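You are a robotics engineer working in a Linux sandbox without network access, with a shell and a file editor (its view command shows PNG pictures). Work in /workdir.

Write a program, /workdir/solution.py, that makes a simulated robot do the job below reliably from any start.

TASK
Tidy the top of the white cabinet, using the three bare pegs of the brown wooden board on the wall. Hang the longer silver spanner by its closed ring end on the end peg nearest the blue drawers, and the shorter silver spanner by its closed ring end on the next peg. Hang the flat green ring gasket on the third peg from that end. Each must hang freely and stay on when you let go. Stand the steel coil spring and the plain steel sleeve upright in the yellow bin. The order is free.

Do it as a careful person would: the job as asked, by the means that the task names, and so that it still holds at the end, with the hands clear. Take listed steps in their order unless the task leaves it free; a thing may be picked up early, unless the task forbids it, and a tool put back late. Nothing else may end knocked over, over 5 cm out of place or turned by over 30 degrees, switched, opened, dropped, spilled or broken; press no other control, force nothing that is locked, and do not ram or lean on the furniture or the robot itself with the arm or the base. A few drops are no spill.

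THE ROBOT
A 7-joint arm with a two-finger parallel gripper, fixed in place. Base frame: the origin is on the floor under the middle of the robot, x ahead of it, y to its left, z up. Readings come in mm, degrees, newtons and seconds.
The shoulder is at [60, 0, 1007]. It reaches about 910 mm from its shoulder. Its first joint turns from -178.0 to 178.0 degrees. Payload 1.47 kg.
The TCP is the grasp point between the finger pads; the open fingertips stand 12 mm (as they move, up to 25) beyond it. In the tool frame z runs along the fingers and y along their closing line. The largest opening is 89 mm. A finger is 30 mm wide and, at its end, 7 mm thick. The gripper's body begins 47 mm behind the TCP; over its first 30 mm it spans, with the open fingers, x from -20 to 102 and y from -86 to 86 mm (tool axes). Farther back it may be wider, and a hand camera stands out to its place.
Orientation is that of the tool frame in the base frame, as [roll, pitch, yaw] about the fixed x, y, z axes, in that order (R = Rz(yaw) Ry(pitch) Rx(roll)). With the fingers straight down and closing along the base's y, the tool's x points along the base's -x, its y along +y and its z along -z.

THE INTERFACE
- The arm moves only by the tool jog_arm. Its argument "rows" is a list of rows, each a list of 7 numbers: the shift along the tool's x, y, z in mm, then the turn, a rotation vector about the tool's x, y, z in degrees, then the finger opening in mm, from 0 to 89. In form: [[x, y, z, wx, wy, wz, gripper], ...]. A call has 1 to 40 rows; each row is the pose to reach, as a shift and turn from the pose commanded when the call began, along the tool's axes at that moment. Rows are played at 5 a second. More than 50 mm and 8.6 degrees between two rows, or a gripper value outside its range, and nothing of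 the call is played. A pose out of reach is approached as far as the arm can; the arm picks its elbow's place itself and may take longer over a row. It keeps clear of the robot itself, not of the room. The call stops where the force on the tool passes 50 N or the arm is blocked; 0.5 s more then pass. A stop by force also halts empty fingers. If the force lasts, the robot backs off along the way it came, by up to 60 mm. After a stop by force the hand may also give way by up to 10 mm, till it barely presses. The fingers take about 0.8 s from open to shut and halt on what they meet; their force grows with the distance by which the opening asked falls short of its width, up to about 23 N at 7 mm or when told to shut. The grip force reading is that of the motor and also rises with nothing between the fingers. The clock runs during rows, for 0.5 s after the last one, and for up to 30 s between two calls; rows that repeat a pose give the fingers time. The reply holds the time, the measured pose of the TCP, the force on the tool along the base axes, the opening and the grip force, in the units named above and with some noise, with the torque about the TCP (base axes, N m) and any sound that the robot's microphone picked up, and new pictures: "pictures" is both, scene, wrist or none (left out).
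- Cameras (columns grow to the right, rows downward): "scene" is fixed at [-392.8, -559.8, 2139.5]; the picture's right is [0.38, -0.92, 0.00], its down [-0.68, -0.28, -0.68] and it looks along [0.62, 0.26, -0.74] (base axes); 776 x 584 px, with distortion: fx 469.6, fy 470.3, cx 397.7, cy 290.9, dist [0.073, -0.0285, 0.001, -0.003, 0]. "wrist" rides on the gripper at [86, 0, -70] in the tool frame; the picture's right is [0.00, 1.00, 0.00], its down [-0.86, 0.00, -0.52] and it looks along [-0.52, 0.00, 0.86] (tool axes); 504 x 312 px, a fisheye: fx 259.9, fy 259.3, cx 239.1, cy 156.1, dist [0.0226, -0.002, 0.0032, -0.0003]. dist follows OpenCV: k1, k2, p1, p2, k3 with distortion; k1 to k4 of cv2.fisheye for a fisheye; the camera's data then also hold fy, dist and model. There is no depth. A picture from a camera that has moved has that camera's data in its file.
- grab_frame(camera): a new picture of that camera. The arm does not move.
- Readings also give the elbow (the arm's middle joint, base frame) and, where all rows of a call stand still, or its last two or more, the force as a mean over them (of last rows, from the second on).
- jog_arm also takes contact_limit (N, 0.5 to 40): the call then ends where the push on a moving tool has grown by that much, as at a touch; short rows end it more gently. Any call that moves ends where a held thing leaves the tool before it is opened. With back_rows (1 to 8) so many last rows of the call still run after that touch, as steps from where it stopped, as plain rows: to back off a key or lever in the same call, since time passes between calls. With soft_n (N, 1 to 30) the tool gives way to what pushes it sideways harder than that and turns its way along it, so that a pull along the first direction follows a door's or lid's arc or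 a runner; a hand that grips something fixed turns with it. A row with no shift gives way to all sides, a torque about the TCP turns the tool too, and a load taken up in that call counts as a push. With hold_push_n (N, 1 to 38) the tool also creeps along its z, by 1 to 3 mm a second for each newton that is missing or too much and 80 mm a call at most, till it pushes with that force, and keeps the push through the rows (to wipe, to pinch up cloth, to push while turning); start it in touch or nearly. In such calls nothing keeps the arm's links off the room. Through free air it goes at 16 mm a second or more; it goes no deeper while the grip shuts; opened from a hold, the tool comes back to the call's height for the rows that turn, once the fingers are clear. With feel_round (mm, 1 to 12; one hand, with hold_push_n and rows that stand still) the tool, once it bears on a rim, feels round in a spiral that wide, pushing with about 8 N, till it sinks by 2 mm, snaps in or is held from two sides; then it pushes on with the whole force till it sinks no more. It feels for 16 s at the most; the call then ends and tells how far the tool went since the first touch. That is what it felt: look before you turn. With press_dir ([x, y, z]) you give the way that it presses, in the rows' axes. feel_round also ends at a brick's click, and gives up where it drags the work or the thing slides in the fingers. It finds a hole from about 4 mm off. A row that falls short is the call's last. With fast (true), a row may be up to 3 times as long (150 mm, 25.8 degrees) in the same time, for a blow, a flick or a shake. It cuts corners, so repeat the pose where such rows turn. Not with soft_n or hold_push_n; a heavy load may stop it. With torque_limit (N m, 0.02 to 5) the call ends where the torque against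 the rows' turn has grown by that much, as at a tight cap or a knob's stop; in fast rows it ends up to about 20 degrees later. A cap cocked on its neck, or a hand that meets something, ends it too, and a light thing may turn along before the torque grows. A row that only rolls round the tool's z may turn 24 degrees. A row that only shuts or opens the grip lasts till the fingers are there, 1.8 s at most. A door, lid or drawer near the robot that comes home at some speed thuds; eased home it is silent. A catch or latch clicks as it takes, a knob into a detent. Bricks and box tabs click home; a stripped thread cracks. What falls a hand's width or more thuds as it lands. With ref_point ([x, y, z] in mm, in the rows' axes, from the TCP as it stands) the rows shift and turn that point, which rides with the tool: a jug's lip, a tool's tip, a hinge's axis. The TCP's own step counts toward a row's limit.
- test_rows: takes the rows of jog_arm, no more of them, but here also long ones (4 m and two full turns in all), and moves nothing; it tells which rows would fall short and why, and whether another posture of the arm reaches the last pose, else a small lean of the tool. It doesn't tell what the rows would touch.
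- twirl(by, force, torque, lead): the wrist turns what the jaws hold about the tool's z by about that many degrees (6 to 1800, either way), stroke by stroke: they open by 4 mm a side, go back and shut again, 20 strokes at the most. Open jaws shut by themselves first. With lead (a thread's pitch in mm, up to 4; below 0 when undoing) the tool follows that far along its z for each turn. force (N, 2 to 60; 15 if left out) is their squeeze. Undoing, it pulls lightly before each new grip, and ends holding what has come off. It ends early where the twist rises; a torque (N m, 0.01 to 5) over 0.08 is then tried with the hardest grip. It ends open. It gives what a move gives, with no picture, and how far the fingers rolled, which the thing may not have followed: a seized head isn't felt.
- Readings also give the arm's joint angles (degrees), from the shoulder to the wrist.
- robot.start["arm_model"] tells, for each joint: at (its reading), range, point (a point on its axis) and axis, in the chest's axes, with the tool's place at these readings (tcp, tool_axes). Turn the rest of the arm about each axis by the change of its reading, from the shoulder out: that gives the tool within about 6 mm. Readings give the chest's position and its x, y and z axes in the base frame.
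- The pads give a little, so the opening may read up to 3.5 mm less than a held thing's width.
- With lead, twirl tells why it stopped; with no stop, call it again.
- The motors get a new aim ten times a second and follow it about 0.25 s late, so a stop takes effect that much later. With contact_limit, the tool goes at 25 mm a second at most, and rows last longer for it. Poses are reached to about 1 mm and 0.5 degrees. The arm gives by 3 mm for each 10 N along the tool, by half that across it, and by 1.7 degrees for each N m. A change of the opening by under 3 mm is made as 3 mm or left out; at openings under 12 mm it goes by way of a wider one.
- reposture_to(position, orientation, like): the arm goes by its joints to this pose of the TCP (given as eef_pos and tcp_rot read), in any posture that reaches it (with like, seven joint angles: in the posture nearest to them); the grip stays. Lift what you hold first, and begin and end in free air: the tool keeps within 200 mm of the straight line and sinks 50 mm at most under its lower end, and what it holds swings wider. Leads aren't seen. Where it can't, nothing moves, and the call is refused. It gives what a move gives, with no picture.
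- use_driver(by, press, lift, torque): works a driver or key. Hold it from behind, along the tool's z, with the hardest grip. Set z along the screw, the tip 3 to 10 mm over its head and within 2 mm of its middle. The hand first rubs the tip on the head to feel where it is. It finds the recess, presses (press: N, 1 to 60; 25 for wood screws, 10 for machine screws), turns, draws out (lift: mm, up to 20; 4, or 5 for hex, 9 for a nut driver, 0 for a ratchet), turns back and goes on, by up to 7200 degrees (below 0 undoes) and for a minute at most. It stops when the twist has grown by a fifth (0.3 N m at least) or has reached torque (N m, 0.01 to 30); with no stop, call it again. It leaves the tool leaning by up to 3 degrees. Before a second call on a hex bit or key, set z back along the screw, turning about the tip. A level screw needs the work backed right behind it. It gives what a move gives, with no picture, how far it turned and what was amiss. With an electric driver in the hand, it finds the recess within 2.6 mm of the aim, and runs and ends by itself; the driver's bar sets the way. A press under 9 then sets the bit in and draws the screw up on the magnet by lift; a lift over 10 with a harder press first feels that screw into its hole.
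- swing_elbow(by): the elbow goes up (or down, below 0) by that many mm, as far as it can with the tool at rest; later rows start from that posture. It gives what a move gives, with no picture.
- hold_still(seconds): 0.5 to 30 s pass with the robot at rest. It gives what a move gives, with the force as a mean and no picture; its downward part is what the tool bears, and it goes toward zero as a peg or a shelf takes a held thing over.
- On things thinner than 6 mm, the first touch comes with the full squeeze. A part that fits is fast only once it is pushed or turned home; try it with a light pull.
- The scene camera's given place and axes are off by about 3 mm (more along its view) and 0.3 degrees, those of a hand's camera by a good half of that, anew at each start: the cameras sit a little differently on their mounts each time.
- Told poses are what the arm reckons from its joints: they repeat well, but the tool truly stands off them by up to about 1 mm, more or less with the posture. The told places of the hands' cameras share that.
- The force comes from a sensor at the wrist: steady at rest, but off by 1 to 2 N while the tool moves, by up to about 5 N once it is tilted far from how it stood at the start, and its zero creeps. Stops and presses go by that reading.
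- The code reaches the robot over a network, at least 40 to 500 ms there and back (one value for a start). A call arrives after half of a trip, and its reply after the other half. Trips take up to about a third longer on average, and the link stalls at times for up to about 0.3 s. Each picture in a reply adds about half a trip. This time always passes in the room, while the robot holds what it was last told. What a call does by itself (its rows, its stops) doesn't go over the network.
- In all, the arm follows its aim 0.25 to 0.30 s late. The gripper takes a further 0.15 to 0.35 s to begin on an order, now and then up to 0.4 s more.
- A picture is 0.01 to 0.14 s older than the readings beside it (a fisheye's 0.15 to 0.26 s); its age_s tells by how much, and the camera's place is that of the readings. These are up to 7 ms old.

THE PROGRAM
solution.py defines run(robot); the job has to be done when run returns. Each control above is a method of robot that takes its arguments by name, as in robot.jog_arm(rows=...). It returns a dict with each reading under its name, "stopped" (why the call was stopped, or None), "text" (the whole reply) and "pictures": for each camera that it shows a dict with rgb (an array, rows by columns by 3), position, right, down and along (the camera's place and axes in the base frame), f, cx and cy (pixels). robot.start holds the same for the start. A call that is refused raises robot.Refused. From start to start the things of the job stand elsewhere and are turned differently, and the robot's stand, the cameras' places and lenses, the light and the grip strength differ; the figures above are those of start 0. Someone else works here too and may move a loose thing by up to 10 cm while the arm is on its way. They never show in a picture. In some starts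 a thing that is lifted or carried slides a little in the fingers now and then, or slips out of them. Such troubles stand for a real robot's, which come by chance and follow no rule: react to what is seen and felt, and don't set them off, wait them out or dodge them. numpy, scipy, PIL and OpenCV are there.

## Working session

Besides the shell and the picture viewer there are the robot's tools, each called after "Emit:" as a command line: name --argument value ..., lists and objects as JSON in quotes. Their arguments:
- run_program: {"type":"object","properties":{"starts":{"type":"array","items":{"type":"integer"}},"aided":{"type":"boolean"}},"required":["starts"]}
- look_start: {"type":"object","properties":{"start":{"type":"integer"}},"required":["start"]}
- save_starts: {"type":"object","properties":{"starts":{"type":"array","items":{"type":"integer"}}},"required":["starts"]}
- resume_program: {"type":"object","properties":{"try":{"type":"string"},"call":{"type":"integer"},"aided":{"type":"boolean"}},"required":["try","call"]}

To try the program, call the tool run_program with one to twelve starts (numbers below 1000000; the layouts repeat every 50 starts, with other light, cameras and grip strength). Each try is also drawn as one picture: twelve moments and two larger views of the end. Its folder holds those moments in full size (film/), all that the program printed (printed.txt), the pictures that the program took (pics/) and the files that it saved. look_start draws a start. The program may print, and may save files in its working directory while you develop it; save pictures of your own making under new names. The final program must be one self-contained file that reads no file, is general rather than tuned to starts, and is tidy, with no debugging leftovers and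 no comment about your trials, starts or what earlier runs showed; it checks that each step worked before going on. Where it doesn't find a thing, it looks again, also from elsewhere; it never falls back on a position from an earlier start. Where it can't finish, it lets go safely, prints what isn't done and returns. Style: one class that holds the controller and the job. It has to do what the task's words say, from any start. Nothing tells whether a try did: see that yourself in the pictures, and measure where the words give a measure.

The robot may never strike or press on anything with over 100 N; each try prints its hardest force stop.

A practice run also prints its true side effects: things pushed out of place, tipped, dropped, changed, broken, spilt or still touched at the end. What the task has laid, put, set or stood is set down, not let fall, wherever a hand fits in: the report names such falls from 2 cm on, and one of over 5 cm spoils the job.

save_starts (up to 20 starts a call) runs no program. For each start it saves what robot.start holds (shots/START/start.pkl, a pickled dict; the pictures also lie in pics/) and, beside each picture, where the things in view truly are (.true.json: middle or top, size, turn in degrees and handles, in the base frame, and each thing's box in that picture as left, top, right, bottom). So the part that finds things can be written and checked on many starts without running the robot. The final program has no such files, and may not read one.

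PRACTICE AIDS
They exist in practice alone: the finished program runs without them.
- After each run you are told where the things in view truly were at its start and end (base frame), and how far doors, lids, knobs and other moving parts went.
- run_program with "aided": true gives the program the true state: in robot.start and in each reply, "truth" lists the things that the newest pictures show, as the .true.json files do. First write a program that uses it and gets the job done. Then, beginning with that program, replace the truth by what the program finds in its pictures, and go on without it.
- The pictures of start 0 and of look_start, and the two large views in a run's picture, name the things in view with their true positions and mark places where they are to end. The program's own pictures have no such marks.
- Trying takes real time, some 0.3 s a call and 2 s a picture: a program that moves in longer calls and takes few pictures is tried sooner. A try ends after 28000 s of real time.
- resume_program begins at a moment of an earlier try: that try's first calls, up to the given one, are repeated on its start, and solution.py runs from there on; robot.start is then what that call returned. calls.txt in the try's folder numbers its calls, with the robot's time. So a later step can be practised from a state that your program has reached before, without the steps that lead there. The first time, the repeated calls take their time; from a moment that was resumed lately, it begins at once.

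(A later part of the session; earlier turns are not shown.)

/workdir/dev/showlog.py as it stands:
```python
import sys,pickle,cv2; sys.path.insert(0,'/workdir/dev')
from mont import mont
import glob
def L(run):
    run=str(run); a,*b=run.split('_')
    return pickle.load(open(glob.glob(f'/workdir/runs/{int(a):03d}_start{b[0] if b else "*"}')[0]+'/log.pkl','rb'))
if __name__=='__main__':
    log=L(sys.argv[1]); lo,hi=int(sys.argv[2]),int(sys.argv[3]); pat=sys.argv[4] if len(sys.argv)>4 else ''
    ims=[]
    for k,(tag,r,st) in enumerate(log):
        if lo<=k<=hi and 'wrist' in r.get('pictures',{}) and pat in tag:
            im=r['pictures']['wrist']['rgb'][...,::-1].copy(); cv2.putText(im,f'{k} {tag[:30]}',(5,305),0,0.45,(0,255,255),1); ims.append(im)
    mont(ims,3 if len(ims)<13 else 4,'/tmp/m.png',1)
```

```bash
cd /workdir; ls; cat solution.py; cat dev/scen.json; cat dev/scen.py; wc -l src/*.py
```

```text
dev
pics
runs
shots
solution.py
src
start0
import sys; sys.path.insert(0,'/workdir/dev')
from scen import run
{"run":"22_75","k":31,"setup":"s.long.misses=s.short.misses=s.spring.misses=99; main.MOST_VAIN_SURVEYS=1; staged_invert(s); s.survey(); staged_ring(s)"}
import sys; sys.path.insert(0,'/workdir/dev')
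from traced import *
from data import restore
from showlog import L
import json
def staged_ring(s):
    g=s.gasket; hold=s.hold_of(g,UP*(fingertip(0)+1),leaning(0,0),0); hold.opening=0
    w=s.best_way(s.options(g,hold,s.resting(g),6)); s.travel(w.joints); s.grip(0); s.jog(w.path); print('inside',s.grip(89)); s.jog(w.path[::-1])
    g.at=None; s.stale=True
    # to the pegs, as after a slip on the way
    s.look_at_pegs(90,2)
def staged_invert(s):
    th=s.sleeve; th.tilt=180; th.at=th.at+UP*70
    sa,sr,sl=s.see_again,s.see_around,s.see_slide; s.see_again=s.see_around=lambda *a,**k:None
    while th.tilt:
        p=s.plan(th); p.later=p.later or s.holds(th)[0]; s.take(p); s.park()
    s.see_again,s.see_around=sa,sr; s.stale=True
def staged_binlie(s,th,seed):
    rng=np.random.default_rng(seed); s.open_hand(); s.survey()
    if not th.tilt: hold=[h for h in s.holds(th) if abs(h.frame[2,2]+np.cos(np.radians(56)))<.01][0]; p=Record(thing=th,hold=hold,later=hold)
    else: p=s.plan(th)
    s.take(p); A=turn(UP,s.bin.yaw)
    for _ in range(50):
        pl=[(s.bin.at+A@(rng.uniform(-50,50),rng.uniform(-20,20),85)-heading(y)*th.height/2,turn(UP,y)@turn(Y,90)@turn(UP,r),0) for y in rng.uniform(-180,180,3) for r in (-30,0,30)]
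        w=s.best_way(s.options(th,s.load.hold,pl,0))
        if w: break
    s.travel(w.joints); s.jog(w.path); s.load=None; th.left_at=w.at; s.grip(70); s.jog(w.path[::-1]); s.stale=True
def run(robot):
    cfg=json.load(open('/workdir/dev/scen.json')); log=L(cfg['run'])
    robot.start['arm_model']=log[0][1]['arm_model']; s=Traced(robot)
    restore(s,log[cfg['k']][2]); s.stale=False; s.surveys=1; s.opening=float(round(s.reading['gripper_width']))
    for e in log[:cfg['k']]:
        if e[0].startswith('find_room>look_at_pegs>look') and e[1].get('pictures'): r=s.reading; s.reading=e[1]; s.board_views.append(s.view(e[1]['pictures']['wrist'])); s.reading=r
    del log
    t0=time.time()
    def say(*a):
        print(*a,f'[{len(s.log)}]'); s.note('SAY',*a)
        if time.time()-t0>cfg.get('limit',1500): raise RuntimeError('too long')
    main.print=say
    try:
        exec(cfg['setup']); say('STAGED'); say(s.tidy()); s.let_go()
    finally: s.save()
  201 src/a_head.py
  170 src/b_vision.py
  377 src/c_motion.py
  398 src/d_see.py
  289 src/e_plan.py
  222 src/f_job.py
 1657 total
```

```bash
cd /workdir; cat src/a_head.py src/b_vision.py
```

```text
"""Tidies the white cabinet: spanners and gasket onto the pegs, spring and sleeve into the bin.

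Everything is reckoned in the room frame, in mm and degrees. Its origin is on the floor under the
root of the end peg; x runs along the board towards the blue drawers, y into the board, z up.
The cameras find that frame and the loose things. Each path is checked against a model of the arm,
the hand, the load and the room before the arm is sent along it.
"""
from functools import cache
from itertools import product
from types import SimpleNamespace as Record

import cv2
import numpy as np
from scipy.ndimage import map_coordinates
from scipy.optimize import least_squares
from scipy.spatial.transform import Rotation

X, Y, UP = np.eye(3)
AS_IT_IS = np.zeros((1, 3)), np.eye(3)[None]

# The fixed furniture, as (lowest corner, highest corner).
TOP = 900.0
BOARD = ((-716, 1, 1199), (66, 14, 1459))
DRAWERS = ((138, -1418, 1200), (372, -458, 1800))
HANDLES = ((100, -1395, 1241), (140, -480, 1740))
CABINET = ((-186, -1284, 0), (363, -585, TOP))
CABINET_FRONT = ((-255, -1284, 0), (-186, -585, 875))
WALLS = (((-2000, 20, 0), (600, 300, 2500)), ((372, -2500, 0), (700, 300, 2500)))

# A peg is a level rod that ends in a lip, which is bent up by 45 degrees.
PEG_PITCH, PEG_HEIGHT, PEG_RADIUS, PEG_SHANK, PEG_LIP = 130.0, 1400.0, 4.0, 69.5, 22.0
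LIP_WAY = (Y - UP) / np.sqrt(2)
PEG_TIPS = np.array([(-peg * PEG_PITCH, -PEG_SHANK, PEG_HEIGHT) for peg in range(3)]) - PEG_LIP * LIP_WAY

# Where the gasket's middle passes, from the peg's bend: level over the lip, then down to keep the fingers off it.
GASKET_COURSE = ((0, -58, 8), (0, -48, 8), (0, -37, 8), (0, 0, 4), (0, 12, -8), (0, 30, -14))

# The bin's outer half sizes, its heights and its wall. Its own x runs towards its low front.
BIN = Record(length=100.0, width=70.0, height=70.0, front=42.0, wall=4.0, lip=8.0)

# Capsules round the arm's links when all joints read zero: link, two ends from the shoulder, radius.
LINKS = ((2, (0, 75, 0), (0, 70, 110), 52), (2, (0, 70, 110), (0, 0, 170), 48),
         (3, (0, 0, 170), (52, 25, 293), 50), (3, (52, 25, 293), (52, -55, 293), 50),
         (4, (52, -62, 293), (-25, -58, 365), 46), (4, (-25, -58, 365), (-25, 0, 375), 47),
         (4, (-25, 0, 375), (-25, 0, 490), 45), (5, (-25, 0, 490), (-25, -45, 570), 42),
         (5, (-25, -45, 570), (-25, -45, 635), 40), (6, (-25, -35, 635), (-25, 25, 635), 43),
         (6, (-25, 10, 635), (-101, 0, 635), 43), (6, (-101, 0, 635), (-101, 0, 725), 40),
         (6, (-25, 10, 640), (-90, 0, 700), 40))

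# The hand's camera and its line of sight, in the tool frame.
CAMERA_AT, CAMERA_WAY = np.array([86.0, 0, -70]), np.array([-0.516, 0, 0.856])

# Where the hand's camera is aimed to see all of the top: x, y, its distance, and the tool's tilt.
STATIONS = ((-20, -720, 380, 35), (170, -720, 370, 62), (170, -930, 370, 62), (120, -1120, 380, 62),
            (-20, -980, 380, 40))

# The space over the top in which the hand is turned level before it takes a load out over the floor.
TURNING_ROOM = ((-90, -1000, 1050), (70, -680, 1250))

# The farthest that the wrist gets from the shoulder.
REACH = 720.0

# Holds on a standing tube: how far under its top, which point of the pads lies there, and the cost.
UPRIGHT_HOLDS = ((18, (0, 0, 8), 0), (9, (0, 0, 12), 3), (6, (-6, 0, 13), 7))

# Holds on a lying tube: the tool's tilt from the tube's axis, and its roll. At a roll of 90 it takes the two ends.
LYING_HOLDS = (*product((56, 65, 75, 90, 105, 120, 135, 145, 155), [0]), (90, 90), (90, -90),
               *product((22, 29, 36, 45, 60, 75, 90, 105, 120, 130), [180]))

TIGHT_HOLDS = 400

# Merits are counted in mm of clearance.
LEAST_GAP, GOOD_GAP, EASY, PARKING_COST = 3.0, 14.0, 28.0, 8.0

MOST_SETBACKS, MOST_MISSES, MOST_VAIN_SURVEYS = 30, 7, 3


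class Setback(Exception):
    """A step did not work; the text says what was seen or felt."""


def unit(vector):
    return np.asarray(vector, float) / np.linalg.norm(vector, axis=-1, keepdims=True)


def heading(degrees):
    """Level unit vectors at these angles from x."""
    angle = np.radians(degrees)
    return np.stack([np.cos(angle), np.sin(angle), 0 * angle], -1)


def bearing(vector):
    return np.degrees(np.arctan2(vector[1], vector[0]))


def turn(axis, degrees):
    return Rotation.from_rotvec(unit(axis) * np.radians(degrees)).as_matrix()


def aim(z, x):
    """The frame with this z whose x lies nearest to the given one."""
    z = unit(z)
    x = unit(x - np.dot(x, z) * z)
    return np.column_stack([x, np.cross(z, x), z])


def leaning(azimuth, tilt):
    """The tool frame that leans from straight down towards the azimuth, camera uppermost."""
    return turn(UP, azimuth) @ turn(-Y, tilt) * (1, -1, -1)


def axes_of(thing):
    """A thing's own axes. A tube's z runs from its foot to its top; where it lies, its x points down."""
    return turn(UP, thing.yaw) @ turn(Y, thing.tilt)


def lies(tilt):
    """Whether a tube with this tilt lies on its side; at 180 it stands on its head."""
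    return 0 < tilt < 180


def facing_board(pitch):
    """The frame whose z points at the board and down by the pitch, with x uppermost."""
    return leaning(90, 90 - pitch)


def in_steps(poses, step, angle):
    """The poses after the first, with so many put between that no step is longer than given."""
    steps = []
    for (start, first), (end, last) in zip(poses, poses[1:]):
        twist = Rotation.from_matrix(first.T @ last).as_rotvec()
        count = int(np.ceil(max(np.linalg.norm(end - start) / step,
                                np.degrees(np.linalg.norm(twist)) / angle, 1e-6)))
        steps += [(start + (end - start) * part, first @ Rotation.from_rotvec(twist * part).as_matrix())
                  for part in np.arange(1, count + 1) / count]
    return steps


def capsule(start, end, radius):
    """A row of balls (x, y, z, radius) from start to end."""
    count = int(np.linalg.norm(np.subtract(end, start)) / radius * 1.2) + 2
    return np.column_stack([np.linspace(start, end, count), np.full(count, radius)])


def prism(middle, half, yaw=0.0, rounding=0.0):
    """An upright block, grown sideways by the rounding."""
    return [*middle, *half, np.radians(yaw), rounding]


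def block(corners, grown=0.0):
    low, high = np.array(corners, float)
    return prism((low + high) / 2, (high - low) / 2 + grown)


def gaps(points, prisms):
    """The signed distance from each point to the nearest of the prisms; 120 if it is more."""
    prisms = np.array(prisms, np.float32)
    low, high = points.reshape(-1, 3).min(0), points.reshape(-1, 3).max(0)
    sine, extent = np.abs(np.sin(prisms[:, 6:7])), prisms[:, 3:6] + prisms[:, 7:]
    extent = extent + sine * prisms[:, [4, 3, 5]] + 120
    near = ((prisms[:, :3] + extent > low) & (prisms[:, :3] - extent < high)).all(1)
    x, y, z, half_x, half_y, half_z, yaw, rounding = prisms[near].T
    points = points.astype(np.float32)[..., None, :]
    dx, dy = points[..., 0] - x, points[..., 1] - y
    along = np.abs(dx * np.cos(yaw) + dy * np.sin(yaw)) - half_x
    across = np.abs(dy * np.cos(yaw) - dx * np.sin(yaw)) - half_y

    def join(a, b):
        return np.sqrt(np.maximum(a, 0) ** 2 + np.maximum(b, 0) ** 2) + np.minimum(np.maximum(a, b), 0)

    return join(join(along, across) - rounding, np.abs(points[..., 2] - z) - half_z).min(-1, initial=120)


def inside_top(points):
    """How far points are inside the edges of the cabinet's top, as seen from above."""
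    low, high = np.array(CABINET)[:, :2]
    return np.minimum(points[..., :2] - low, high - points[..., :2]).min(-1)


def fingertip(opening):
    """How far the fingertips stand beyond the TCP; they swing on links of 55 mm."""
    return np.sqrt(55.0 ** 2 - (opening / 2 - 9) ** 2) - 30


@cache
def hand_balls(opening):
    """Balls that fill the wrist, the gripper and its camera, in the tool frame."""
    tip, half = fingertip(opening), opening / 2
    finger = [capsule((-11.5, half + 3.5, tip - back), (11.5, half + 3.5, tip - back), 3.5) for back in (3, 8)]
    finger += [capsule((x, half + 7, tip - 16), (x, half + 7, tip - 42), 7.5) for x in (-8.5, 0, 8.5)]
    for x in (-6, 6):
        knuckle = (x, half + 43 - 0.11 * opening, tip - 65 - 0.16 * opening)
        finger += [capsule((x, half + 9, tip - 44), knuckle, 9), capsule(knuckle, (x, 45, -88), 9)]
    finger = np.vstack(finger)
    body = [capsule((x, -43, -54), (x, 43, -54), 9) for x in (-11, 11)]
    body += [capsule((0, radius - 54, z), (0, 54 - radius, z), radius)
             for z, radius in ((-68, 23), (-88, 28), (-110, 33), (-135, 39), (-165, 41))]
    body.append(capsule((0, 0, -190), (0, 0, -247), 40))
    camera = [capsule((86, 0, -70), (90, 0, -76), 20), capsule((35, 0, -130), (80, 0, -85), 8)]
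    return np.vstack([finger, finger * (1, -1, 1, 1), *body, *camera])



# An outline is a list of parts (look, samples). A sample is a point on an edge, the edge's way, and two
# normals: the edge shows where the first faces the camera and the second does not. A null normal sets no terms.
# A look weighs the logarithms of red, green and blue. Under "plain" any edge counts; under the others,
# the colour has to be on the edge's left.
LOOKS = {"plain": ((1 / 3, 1 / 3, 1 / 3), (0.5, 0, -0.5)), "warm": ((1, 0, -1),), "cold": ((-1, 0, 1),),
         "green": ((-1, 1, 0),), "light": ((1 / 3, 1 / 3, 1 / 3),)}

# A "ribbed" part stands for coils, which may be turned in any way: any edge within the play counts, but for less.
RIB_PLAY, RIB_WORTH = 2.0, 0.75


def line(start, end, count, front=0.0, back=0.0):
    samples = np.zeros((count, 4, 3))
    samples[:, 0] = np.linspace(start, end, 2 * count + 1)[1::2]
    samples[:, 1], samples[:, 2], samples[:, 3] = unit(np.subtract(end, start)), front, back
    return samples


def arc(middle, radius, count, start=0, end=360):
    outward = heading(np.linspace(start, end, 2 * count + 1)[1::2])
    return np.stack([middle + radius * outward, np.cross(UP, outward) * np.sign(end - start), 0 * outward, 0 * outward], 1)


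def tube_end(middle, normal, outer, inner):
    """A tube's end: its two rims where it faces the camera, and the near side of the outer one where it doesn't."""
    face, side = np.vstack([arc(middle, outer, 24), arc(middle, inner, 18)]), arc(middle, outer, 24)
    face[:, 2], side[:, 2], side[:, 3] = normal, unit(side[:, 0] - middle), normal
    return face, side


def solid(side, across, spacing):
    """The rim of a convex solid: one side's corners, clockwise as seen from outside it, and the way across."""
    side, samples = np.array(side, float), []
    ways = unit(np.roll(side, -1, 0) - side)
    normals, inward = unit(np.cross(ways, across)), unit(across)
    for corner, following, normal, before in zip(side, np.roll(side, -1, 0), normals, np.roll(normals, 1, 0)):
        for start, end, one, other in ((corner, following, normal, -inward), (corner + across, corner, normal, before),
                                       (following + across, corner + across, normal, inward)):
            count = int(np.linalg.norm(end - start) / spacing) + 1
            samples += [line(start, end, count, one, other), line(end, start, count, other, one)]
    return np.vstack(samples)


def box(corners, spacing):
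    (left, front, low), (right, back, high) = corners
    return solid([(left, front, low), (left, front, high), (right, front, high), (right, front, low)],
                 Y * (back - front), spacing)


def outline_of(thing, lying=False):
    """The edges by which a thing is known, in its own frame."""
    if thing.kind == "bin":
        length, width, height = BIN.length - 1, BIN.width - 2, BIN.height - 3
        side = [(-length, -width, 0), (-length - BIN.lip, -width, height), (length, -width, height), (length, -width, 0)]
        rim = solid(side, 2 * width * Y, 25)
        front = np.array([(length, -width, BIN.front), (length, width, BIN.front)])
        return [("warm", rim[(rim[:, 0, 0] < length) | (rim[:, 0, 2] < height)]), ("plain", line(*front, 12))]
    top = UP * (thing.height - 1)
    if thing.kind == "gasket":
        return [("green", np.vstack([arc(top, thing.outer, 36), arc(top, thing.inner, 20, 360, 0)]))]
    if thing.kind == "spanner":
        jaw, edges = top - X * thing.span, [arc(top, thing.outer, 18, -140, 140), arc(top, thing.inner, 18)]
        for side in (-1, 1):
            beside, mouth = Y * side * thing.width / 2 + UP * thing.height / 2, jaw + Y * side * (thing.inner - 0.3)
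            edges += [line(beside - X * thing.outer, beside - X * (thing.span - thing.jaw), 14),
                      arc(jaw, thing.jaw, 8, side * 35, side * 150), line(mouth - X * 0.85 * thing.jaw, mouth, 3),
                      line(mouth + X, jaw + X * 0.56 * thing.inner, 2)]
        return [("plain", np.vstack(edges))]
    upper, lower = tube_end(top, UP, thing.outer, thing.inner), tube_end(UP * 1.5, -UP, thing.foot, thing.inner)
    edges = [line(Y * side * thing.outer + UP * 8, Y * side * thing.outer + top, 10) for side in (-1, 1)]
    parts = [("plain", np.vstack(edges + [upper[0], lower[1]] + [upper[1], lower[0]] * lying))]
    if lying and thing.coils:
        ribs = np.vstack([arc(UP * z, thing.outer - 1, 8, 110, 250) for z in thing.coils])
        ribs[:, 2] = unit(ribs[:, 0] * (1, 1, 0))
        parts.append(("ribbed", ribs))
    return parts


def posed(thing, axes):
    """What its outline needs of a thing's axes: of a tube, only the one that it is round about."""
    return axes[..., 2] if thing.kind == "tube" else axes


def pixels(view, points):
    """The columns and rows at which points, given in a camera's own axes, show in its picture."""
    x, y, z = np.moveaxis(points, -1, 0)
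    k = [float(value) for value in view.dist]
    if view.model == "fisheye":
        off = np.hypot(x, y) + 1e-3
        angle = np.arctan2(off, z)
        square = np.minimum(angle * angle, 2)
        scale = angle * (1 + square * (k[0] + square * (k[1] + square * (k[2] + square * k[3])))) / off
        x, y = x * scale, y * scale
    else:
        x, y = x / np.maximum(z, 1), y / np.maximum(z, 1)
        square = np.minimum(x * x + y * y, 2)
        scale = 1 + square * (k[0] + square * (k[1] + square * k[4])) + 2 * (k[2] * y + k[3] * x)
        x, y = x * scale + k[3] * square, y * scale + k[2] * square
    return view.cx - 0.5 + view.f * x, view.cy - 0.5 + view.fy * y


def edge_table(view, look, spread):
    """For 16 ways, how clear an edge running that way is within the spread of each pixel, from 0 to 255."""
    if (look, spread) in view.tables:
        return view.tables[look, spread]
    if spread:
        disc = cv2.getStructuringElement(cv2.MORPH_ELLIPSE, (2 * spread + 1,) * 2)
        table = [cv2.dilate(layer, disc) for layer in edge_table(view, look, 0)]
    else:
        layers = [view.logs @ np.float32(weights) for weights in LOOKS[look]]
        slopes = np.array([[cv2.Scharr(layer, -1, *way, scale=1 / 32) for way in ((1, 0), (0, 1))] for layer in layers])
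        steep = np.sqrt((slopes ** 2).sum((0, 1))) + 1e-6
        clear = 255 * steep / (cv2.dilate(steep, np.ones((5, 5))) + 0.025)
        table = []
        for x, y, _ in heading(np.arange(16) * 22.5).tolist():
            across = (slopes[:, 0] * y - slopes[:, 1] * x) / steep
            table.append(clear * ((across if look == "plain" else np.maximum(across, 0)) ** 2).sum(0) ** 2)
    view.tables[look, spread] = np.array(table, np.uint8)
    return view.tables[look, spread]


def turns_about(axis, degrees):
    return Rotation.from_rotvec(np.radians(degrees)[:, None] * axis).as_matrix()


def sixteenth(angle):
    return np.round(angle * (8 / np.pi)).astype(int) % 16


def placed(balls, at, axes):
    return np.column_stack([at + balls[:, :3] @ axes.T, balls[:, 3]])


def peg_outline():
    """A peg's edges about its tip, as seen from the front."""
    axes = aim(-LIP_WAY, X)
    edges = [arc(0 * UP, PEG_RADIUS, 14) @ axes.T]
    for side in (-1, 1):
        beside = X * side * PEG_RADIUS
        bend = beside + LIP_WAY * PEG_LIP
        edges += [line(beside, bend, 3), line(bend, bend + Y * PEG_SHANK, 6)]
    return np.vstack(edges)


def top_outline(count):
    (left, front, _), (right, back, _) = CABINET
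    corners = np.array([(left, front, TOP), (right, front, TOP), (right, back, TOP), (left, back, TOP)])
    return np.vstack([line(start, end, count) for start, end in zip(corners, np.roll(corners, -1, 0))])


def furniture_outline():
    """The room's large edges, by which it is found from afar."""
    return [("warm", box(BOARD, 40)), ("cold", box(np.add(DRAWERS, (14 * X, 0 * X)), 70)), ("light", top_outline(12))]


def room_outline():
    """The edges by which the room is measured from nearby."""
    pegs = [peg_outline() + np.outer((1, 0, 0, 0), tip) for tip in PEG_TIPS]
    return [("warm", box(BOARD, 15)), ("light", top_outline(25)), ("plain", np.vstack(pegs))]


@cache
def bin_balls():
    """Balls that fill the bin's walls, in its own frame."""
    corners = [np.array((x * (BIN.length - 2), y * (BIN.width - 2), 0)) for x, y in ((1, 1), (-1, 1), (-1, -1), (1, -1))]
    heights = (BIN.height, BIN.height, BIN.height, BIN.front)
    return np.vstack([capsule(start + UP * z, end + UP * z, 5) for start, end, height
                      in zip(corners, np.roll(corners, -1, 0), heights) for z in np.linspace(4, height - 3, 9)])
```

```bash
cd /workdir; cat src/c_motion.py
```

```text
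class Tidier:
    """The arm's controller and the job."""

    def __init__(self, robot):
        self.robot = robot
        self.reading = robot.start
        self.opening = 89.0
        self.load = None
        self.way_back = []
        self.random = np.random.default_rng(0)
        self.base_at, self.base_axes = np.zeros(3), np.eye(3)
        self.mount = np.zeros(6)
        self.tips = PEG_TIPS.copy()
        self.board_views, self.clutter = [], []
        self.surveys, self.vain_surveys, self.stale = 0, 0, True
        self.bin = Record(name="yellow bin", kind="bin", clear=0.40)
        self.long = Record(name="longer spanner", kind="spanner", clear=0.48, peg=0, span=242.0, outer=21.6,
                           inner=13.3, jaw=26.5, width=23.0, height=7.0, hold=74.0, balance=138.0,
                           pitches=(20, 14, 8, 3))
        self.short = Record(name="shorter spanner", kind="spanner", clear=0.48, peg=1, span=164.0, outer=14.6,
                            inner=9.0, jaw=18.0, width=15.5, height=6.0, hold=68.0, balance=93.0,
                            pitches=(24, 20, 16))
        self.gasket = Record(name="ring gasket", kind="gasket", clear=0.45, peg=2, outer=55.0, inner=30.0,
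                             width=28.0, height=3.0, pitches=(-24, -16, -8, 0, 8))
        self.sleeve = Record(name="sleeve", kind="tube", clear=0.41, outer=21.5, inner=17.0, foot=26.0,
                             width=44.0, height=70.0, lying=93.7, coils=())
        self.spring = Record(name="coil spring", kind="tube", clear=0.34, outer=21.5, inner=16.5, foot=21.5,
                             width=44.0, height=50.0, lying=90.0, coils=(5, 15, 25, 35, 45))
        self.things = [self.long, self.short, self.gasket, self.sleeve, self.spring]
        for thing in self.things + [self.bin]:
            thing.at, thing.yaw, thing.tilt = None, 0.0, 0.0
            thing.done, thing.misses, thing.left_at = False, 0, None
        self.learn_arm(robot.start["arm_model"], robot.start["chest position"])

    # ---------------------------------------------------------------- the arm's model

    def learn_arm(self, model, chest):
        """Takes over the joints' axes, and puts the links' balls where they are at the model's readings."""
        self.model_angles, self.limits = np.array(model["at"]), np.array(model["range"])
        self.pivots, self.axes = np.array(model["point"]) + chest, unit(model["axis"])
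        self.crosses = np.cross(np.eye(3), self.axes[:, None])[:, None]
        self.model_tool = np.array(model["tcp"]) + chest, np.array(model["tool_axes"]).T
        self.limits[3, 0], self.limits[5] = 26, (-70, 150)
        turns, shifts = self.links(np.zeros((1, 7)))
        self.link_balls = []
        for link, start, end, radius in LINKS:
            balls = capsule(start, end, radius)
            balls[:, :3] = (balls[:, :3] + self.pivots[1] - shifts[link][0]) @ turns[link][0]
            self.link_balls.append((link, balls))

    def links(self, joints):
        """For each link, the turns and shifts that take it from the model into the room, per posture."""
        angles = np.radians(joints - self.model_angles).T[..., None, None]
        steps = np.eye(3) + np.sin(angles) * self.crosses + (1 - np.cos(angles)) * (self.crosses @ self.crosses)
        turns, shifts = np.empty((8, len(joints), 3, 3)), np.empty((8, len(joints), 3))
        turns[0], shifts[0] = self.base_axes, self.base_at
        for link, (step, pivot) in enumerate(zip(steps, self.pivots)):
            turns[link + 1] = turns[link] @ step
            shifts[link + 1] = shifts[link] + (turns[link] - turns[link + 1]) @ pivot
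        return turns, shifts

    def tool(self, turns, shifts):
        return turns[7] @ self.model_tool[0] + shifts[7], turns[7] @ self.model_tool[1]

    def solve(self, joints, pose, rounds):
        """Brings each posture to the pose by the least joint motion, as the arm does; tells which got there."""
        for _ in range(rounds):
            turns, shifts = self.links(joints)
            at, frame = self.tool(turns, shifts)
            left = pose[1] @ frame.transpose(0, 2, 1)
            sines = (left - left.transpose(0, 2, 1))[:, (2, 0, 1), (1, 2, 0)] / 2
            sine = np.linalg.norm(sines, axis=1, keepdims=True) + 1e-9
            twist = sines / sine * np.arctan2(sine, (np.trace(left, 0, 1, 2)[:, None] - 1) / 2)
            error = np.hstack([pose[0] - at, 200 * twist])
            reached = np.linalg.norm(error, axis=1) < 1.0
            if reached.all():
                break
            axes = np.einsum("knij,kj->nki", turns[:7], self.axes)
            pivots = np.einsum("knij,kj->nki", turns[:7], self.pivots) + shifts[:7].transpose(1, 0, 2)
            effect = np.concatenate([np.cross(axes, at[:, None] - pivots), 200 * axes], 2)
            weights = np.linalg.solve(effect.transpose(0, 2, 1) @ effect + 50 * np.eye(6), error[..., None])
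            step = np.degrees(effect @ weights)[..., 0]
            step /= np.maximum(1, np.abs(step).max(1, keepdims=True) / 20)
            joints = np.clip(joints + step, self.limits[:, 0] + 9, self.limits[:, 1] - 9)
        return joints, reached

    def wrist(self, pose):
        """Where the wrist is for a pose of the tool: from the shoulder, in the base's axes."""
        return self.base_axes.T @ (pose[0] - 247 * pose[1][:, 2] - self.base_at) - self.pivots[1]

    def postures(self, pose):
        """Different postures that reach the pose with the elbow up."""
        wrist = self.wrist(pose)
        if np.linalg.norm(wrist) > REACH:
            return np.zeros((0, 7))
        seeds = [(bearing(wrist) + swing, lean, -swing, 85, 0, 60, roll)
                 for swing, lean, roll in product((0, -45, 45), (-25, 30), (-125, 0, 125))]
        joints, reached = self.solve(np.array(seeds), pose, 25)
        joints = joints[reached]
        return joints[np.unique(np.round(joints / 20), axis=0, return_index=True)[1]]

    def strain(self, joints):
        """How awkward each posture is: near a joint's end, twisted, or straight in the shoulder or the wrist."""
        room = np.minimum(joints - self.limits[:, 0], self.limits[:, 1] - joints)
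        return (0.3 * np.maximum(25 - room, 0).sum(-1) + 0.15 * np.maximum(25 - joints[..., 5], 0)
                + 0.1 * np.maximum(8 - np.abs(joints[..., 1]), 0) + 0.03 * np.abs(joints[..., 2])
                + 0.01 * np.abs(joints[..., 4]))

    # ---------------------------------------------------------------- keeping clear

    def obstacles(self, without=()):
        """The room and the things in it as prisms, without those named. An unsurveyed top counts as covered."""
        found = [block(corners, 5) for corners in (BOARD, DRAWERS, HANDLES, CABINET_FRONT)]
        found += [block(corners, 2) for corners in WALLS] + self.clutter
        found.append(block((CABINET[0], (*CABINET[1][:2], TOP - 40 if "top" in without else TOP + 75 * self.stale))))
        mast = self.base_at + self.base_axes @ (-100, 180, 1100)
        head = self.base_at + self.base_axes @ (-65, 150, 1545)
        found += [prism(mast, (0, 0, 400), rounding=55), prism(head, (0, 0, 85), rounding=115)]
        for peg in range(6):
            if ("peg", peg) not in without:
                found.append(prism((-peg * PEG_PITCH, -43, PEG_HEIGHT - 15), (5 + 25 * (peg > 2), 45, 35)))
        if self.bin.at is not None:
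            found += self.bin_walls()
        for thing in self.things:
            if thing.name in without or thing.at is None:
                continue
            axis = axes_of(thing)[:, 2]
            middle = thing.at + axis * thing.height / 2
            if lies(thing.tilt):
                found.append(prism(middle, (thing.height / 2, thing.foot, thing.foot), thing.yaw))
            elif thing.kind == "tube":
                found.append(prism(middle, (0, 0, thing.height / 2), 0, thing.outer + 1))
                found.append(prism(thing.at + axis * 3, (0, 0, 3), 0, thing.foot))
            elif thing.done:
                drop = getattr(thing, "span", 0) / 2
                found.append(prism(thing.at - UP * drop, (thing.outer + 8, 25, drop + thing.outer + 8)))
            else:
                found.append(prism(thing.at + UP * 3, (0, 0, 4), 0, thing.outer))
                if thing.kind == "spanner":
                    jaw = thing.at - thing.span * heading(thing.yaw) + UP * 3
                    found.append(prism(jaw, (0, 0, 4), 0, thing.jaw))
                    found.append(prism((thing.at + jaw) / 2, (thing.span / 2, thing.width / 2, 5), thing.yaw))
        return found

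    def bin_walls(self):
        axes, half = turn(UP, self.bin.yaw), BIN.wall / 2
        walls = [((0, side * (BIN.width - half)), (BIN.length, half), BIN.height) for side in (-1, 1)]
        walls.append(((BIN.length - half, 0), (half, BIN.width), BIN.front))
        walls.append(((half - BIN.length - BIN.lip / 2, 0), (half + BIN.lip / 2, BIN.width), BIN.height))
        return [prism(self.bin.at + axes @ (*at, height / 2), (*size, height / 2), self.bin.yaw)
                for at, size, height in walls]

    @staticmethod
    def hand_gap(poses, balls, prisms):
        """The least gap that balls which ride on the tool keep, for each pose."""
        at, frames = np.array([pose[0] for pose in poses]), np.array([pose[1] for pose in poses])
        return (gaps(at[:, None] + balls[:, :3] @ frames.transpose(0, 2, 1), prisms) - balls[:, 3]).min(1)

    def arm_gap(self, joints, prisms, balls=None):
        """The least gap of the arm, and of balls that ride on the tool, for each posture."""
        turns, shifts = self.links(joints)
        points = [shifts[link][:, None] + row[:, :3] @ turns[link].transpose(0, 2, 1)
                  for link, row in self.link_balls]
        radii = np.concatenate([row[:, 3] for _, row in self.link_balls])
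        gap = (gaps(np.concatenate(points, 1), prisms) - radii).min(1)
        if balls is None:
            return gap
        at, frames = self.tool(turns, shifts)
        column = prism(self.base_at + self.base_axes @ self.pivots[0] - UP * 400, (0, 0, 560), rounding=140)
        carried = gaps(at[:, None] + balls[:, :3] @ frames.transpose(0, 2, 1), prisms + [column])
        return np.minimum(gap, (carried - balls[:, 3]).min(1))

    def best_posture(self, path, prisms, starts=None):
        """The merit and the posture from which the arm best follows the path; None if it can't.

        Without postures to start from, the path is worked back from its end, where it is tightest.
        """
        steps = in_steps(path if starts is not None else path[::-1], 25, 8)
        course = [starts if starts is not None else self.postures(path[-1])]
        for pose in steps:
            if not len(course[-1]):
                return None
            joints, reached = self.solve(course[-1], pose, 6)
            reached &= np.abs(joints - course[-1]).max(1) < 25
            course = [passed[reached] for passed in course + [joints]]
        if not len(course[-1]):
            return None
        course = np.array(course if starts is not None else course[::-1])
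        gap = self.arm_gap(course.reshape(-1, 7), prisms).reshape(course.shape[:2]).min(0)
        merit = (np.minimum(gap, GOOD_GAP) - self.strain(course).max(0)
                 - 0.006 * np.abs(course[0] - self.joints).sum(1))
        best = np.argmax(np.where(gap >= LEAST_GAP, merit, -np.inf))
        return Record(merit=merit[best], joints=course[0, best]) if gap[best] >= LEAST_GAP else None

    def detours(self, start, goal, raised, count=600):
        """Random postures between two, the shortest detours first. Half keep the tool near the straight line.

        If the fingers are to stay raised, they are so in all, and the other half are over the top.
        """
        (first, last), ends = self.tool(*self.links(np.array([start, goal])))
        part = np.clip(self.random.uniform(-0.2, 1.2, (count, 1)), 0, 1)
        spread = self.random.uniform(3, 45, (count, 1))
        vias = start + (goal - start) * part + spread * self.random.normal(size=(count, 7))
        at, frames = self.tool(*self.links(vias))
        at[::2] = (first + (last - first) * part + 60 * self.random.normal(size=(count, 3)))[::2]
        if raised:
            at[1::2] = self.random.uniform(*TURNING_ROOM, (count // 2, 3))
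            rise = np.arcsin(ends[:, 2, 2].max()) - np.arcsin(frames[:, 2, 2:])
            rise += self.random.uniform(-0.08, 0.35, (count, 1))
            frames = Rotation.from_rotvec(unit(np.cross(frames[..., 2], UP)) * rise).as_matrix() @ frames
        vias = np.clip(self.solve(vias, (at, frames), 8)[0], self.limits[:, 0] + 15, self.limits[:, 1] - 15)
        return vias[np.argsort(sum(np.linalg.norm(vias - joints, axis=1) + 0.3 * np.linalg.norm(at - end, axis=1)
                                   for joints, end in ((start, first), (goal, last))))]

    def route(self, start, goal, prisms, balls, raised, depth=2):
        """Postures between which straight joint motions keep clear, ending with the goal; None if none is found.

        With raised, the fingers point much lower than at the higher end only where the tool is well over the top.
        """
        ends = self.arm_gap(np.array([start, goal]), prisms, balls)
        at, frames = self.tool(*self.links(np.array([start, goal])))
        margin, rise = np.clip(inside_top(at).max() - 10, 30, 90), frames[:, 2, 2].max() - 0.12

        def secure(course):
            at, frames = self.tool(*self.links(course))
            return (frames[:, 2, 2] >= rise) | (inside_top(at) > margin) | (not raised)

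        def clear(a, b):
            course = np.linspace(a, b, int(np.abs(b - a).sum() / 4) + 2)
            needed = np.full(len(course), 25.0)
            for end, gap in zip((start, goal), ends):
                needed = np.minimum(needed, gap - 2 + 0.4 * np.abs(course - end).sum(1))
            return secure(course).all() and all((self.arm_gap(course[part], prisms, balls) >= needed[part]).all()
                                                for part in (slice(0, None, 5), slice(None)))

        if clear(start, goal):
            return [goal]
        vias, reachable = self.detours(start, goal, raised), []
        for via in vias[(self.arm_gap(vias, prisms, balls) > 30) & secure(vias)][:300]:
            if clear(start, via):
                if clear(via, goal):
                    return [via, goal]
                reachable.append(via)
        for via in reachable[:3] if depth else ():
            rest = self.route(via, goal, prisms, balls, raised, depth - 1)
            if rest:
                return [via] + rest
        return None

    # ---------------------------------------------------------------- moving

    @property
    def joints(self):
        return np.array(self.reading["joint angles"])

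    @property
    def pose(self):
        frame = Rotation.from_euler("xyz", self.reading["tcp_rot"], degrees=True).as_matrix()
        return self.base_at + self.base_axes @ self.reading["eef_pos"], self.base_axes @ frame

    def carried_balls(self):
        balls = hand_balls(round(self.reading["gripper_width"]))
        return np.vstack([balls, self.load.hold.balls]) if self.load else balls

    def call(self, control, **arguments):
        """Runs a control of the robot and tells why it stopped, if it did. A lost load is a setback."""
        self.reading = getattr(self.robot, control)(**arguments)
        stopped = self.reading["stopped"]
        if self.load and (abs(self.reading["gripper_width"] - self.load.width) > 6
                          or "left the tool" in (stopped or "")):
            thing, self.load = self.load.thing, None
            thing.left_at = self.pose[0]
            raise Setback(f"the {thing.name} left the fingers")
        return stopped

    def jog(self, poses, step=35.0, feel=None):
        """Moves the tool in straight lines. With feel (N) it ends at a touch, and tells whether there was one."""
        steps = in_steps([self.pose] + list(poses), step, 7)
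        limit = {"contact_limit": feel} if feel else {}
        for first in range(0, len(steps), 40):
            at, frame = self.pose
            rows = [[*frame.T @ (to - at), *Rotation.from_matrix(frame.T @ turned).as_rotvec(degrees=True),
                     self.opening] for to, turned in steps[first:first + 40]]
            stopped = self.call("jog_arm", rows=np.array(rows).tolist(), **limit)
            if stopped and feel:
                return True
            if stopped or np.linalg.norm(self.pose[0] - steps[first:first + 40][-1][0]) > 8:
                raise Setback(f"the arm fell short of its aim ({stopped or 'no stop was told'})")
        return False

    def shift(self, offset, **how):
        at, frame = self.pose
        return self.jog([(at + offset, frame)], **how)

    def settle(self, pose):
        """Goes to a pose nearby and takes up what the arm's play leaves of the way."""
        self.jog([pose], step=15)
        if np.linalg.norm(self.pose[0] - pose[0]) > 1.0:
            self.jog([pose])

    def grip(self, opening, press=None):
        """Opens or shuts the fingers and tells their opening then. With press (N) they bear on the top meanwhile."""
        before, self.opening = [0, 0, 0, 0, 0, 0, self.opening], float(opening)
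        rows = [[0, 0, 0, 0, 0, 0, self.opening]] * 4
        if press:
            self.call("jog_arm", rows=[before] * 4 + rows, hold_push_n=press, press_dir=(-self.pose[1][2]).tolist())
        else:
            self.call("jog_arm", rows=rows)
        return self.reading["gripper_width"]

    def get_to(self, goal):
        """Takes the arm to a posture by a route that keeps clear, and tells whether it got there.

        If it can, it passes higher over the top than anything that stands there. Between the top and the pegs,
        fingers on which something may hang are kept raised, so that it can't slide off them to the floor.
        """
        at, frames = self.tool(*self.links(np.array([self.joints, goal])))
        raised = (self.load or self.stale) and frames[:, 2, 2].max() > 0 and inside_top(at).max() > 0
        cover = block((CABINET[0], (*CABINET[1][:2], TOP + 55)))
        for lifted, high in product((True, False) if raised else (False,), (True, True, False, False, False)):
            if self.off_posture(goal) < 1.5:
                return True
            prisms, balls = self.obstacles(), self.carried_balls()
            if high and self.arm_gap(np.array([self.joints, goal]), [cover], balls).min() > 15:
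                prisms.append(cover)
            route = self.route(self.joints, goal, prisms, balls, lifted)
            if route and all(self.sweep(posture) for posture in route):
                return True
        return False

    def travel(self, goal):
        if not self.get_to(goal):
            raise Setback("no clear way was found for the arm")

    def sweep(self, goal):
        """A straight joint motion; tells whether the arm made it.

        It goes in parts in which the tool keeps near a line and no joint sinks much more than the tool does.
        """
        start = self.joints
        turns, shifts = self.links(np.linspace(start, goal, 21))
        at, frames = self.tool(turns, shifts)
        heights = np.einsum("knj,kj->nk", turns[:7, :, 2], self.pivots) + shifts[:7, :, 2].T
        floor = min(at[0, 2], at[-1, 2])
        if (np.linalg.norm(np.cross(at - at[0], unit(at[-1] - at[0] + 1e-6)), axis=1).max() > 120
                or at[:, 2].min() < floor - 30 or (heights[0] - heights).max() > 65 + at[0, 2] - floor
                or np.abs(goal - start).max() > 150):
            return self.sweep((start + goal) / 2) and self.sweep(goal)
        angles = Rotation.from_matrix(self.base_axes.T @ frames[-1]).as_euler("xyz", degrees=True)
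        try:
            stopped = self.call("reposture_to", position=(self.base_axes.T @ (at[-1] - self.base_at)).tolist(),
                                orientation=angles.tolist(), like=goal.tolist())
        except self.robot.Refused:
            return np.abs(goal - start).max() > 25 and self.sweep((start + goal) / 2) and self.sweep(goal)
        if stopped:
            raise Setback(f"the arm was stopped on its way ({stopped})")
        return self.off_posture(goal) < 10

    def off_posture(self, goal):
        """How far the joints are from a posture. Under an upright upper arm, the first and third act as one."""
        off = self.joints - goal
        return np.abs([off[0] + off[2], off[0] * np.sin(np.radians(goal[1])), off[1], *off[3:]]).max()

    def face(self, target, distance, leanings):
        """Points the hand's camera at a target, by the best of some (azimuth, tilt); tells whether any would do."""
        prisms, best = self.obstacles(), None
        for rank, (azimuth, tilt) in enumerate(leanings):
            frame = leaning(azimuth, tilt)
            pose = target - frame @ (CAMERA_AT + CAMERA_WAY * distance), frame
            posture = self.best_posture([pose], prisms)
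            if posture and self.arm_gap(posture.joints[None], prisms, self.carried_balls())[0] > 25:
                if not best or posture.merit - rank > best[0]:
                    best = posture.merit - rank, posture.joints
                if best[0] > GOOD_GAP - 5 - rank:
                    break
        return bool(best) and self.get_to(best[1])
```

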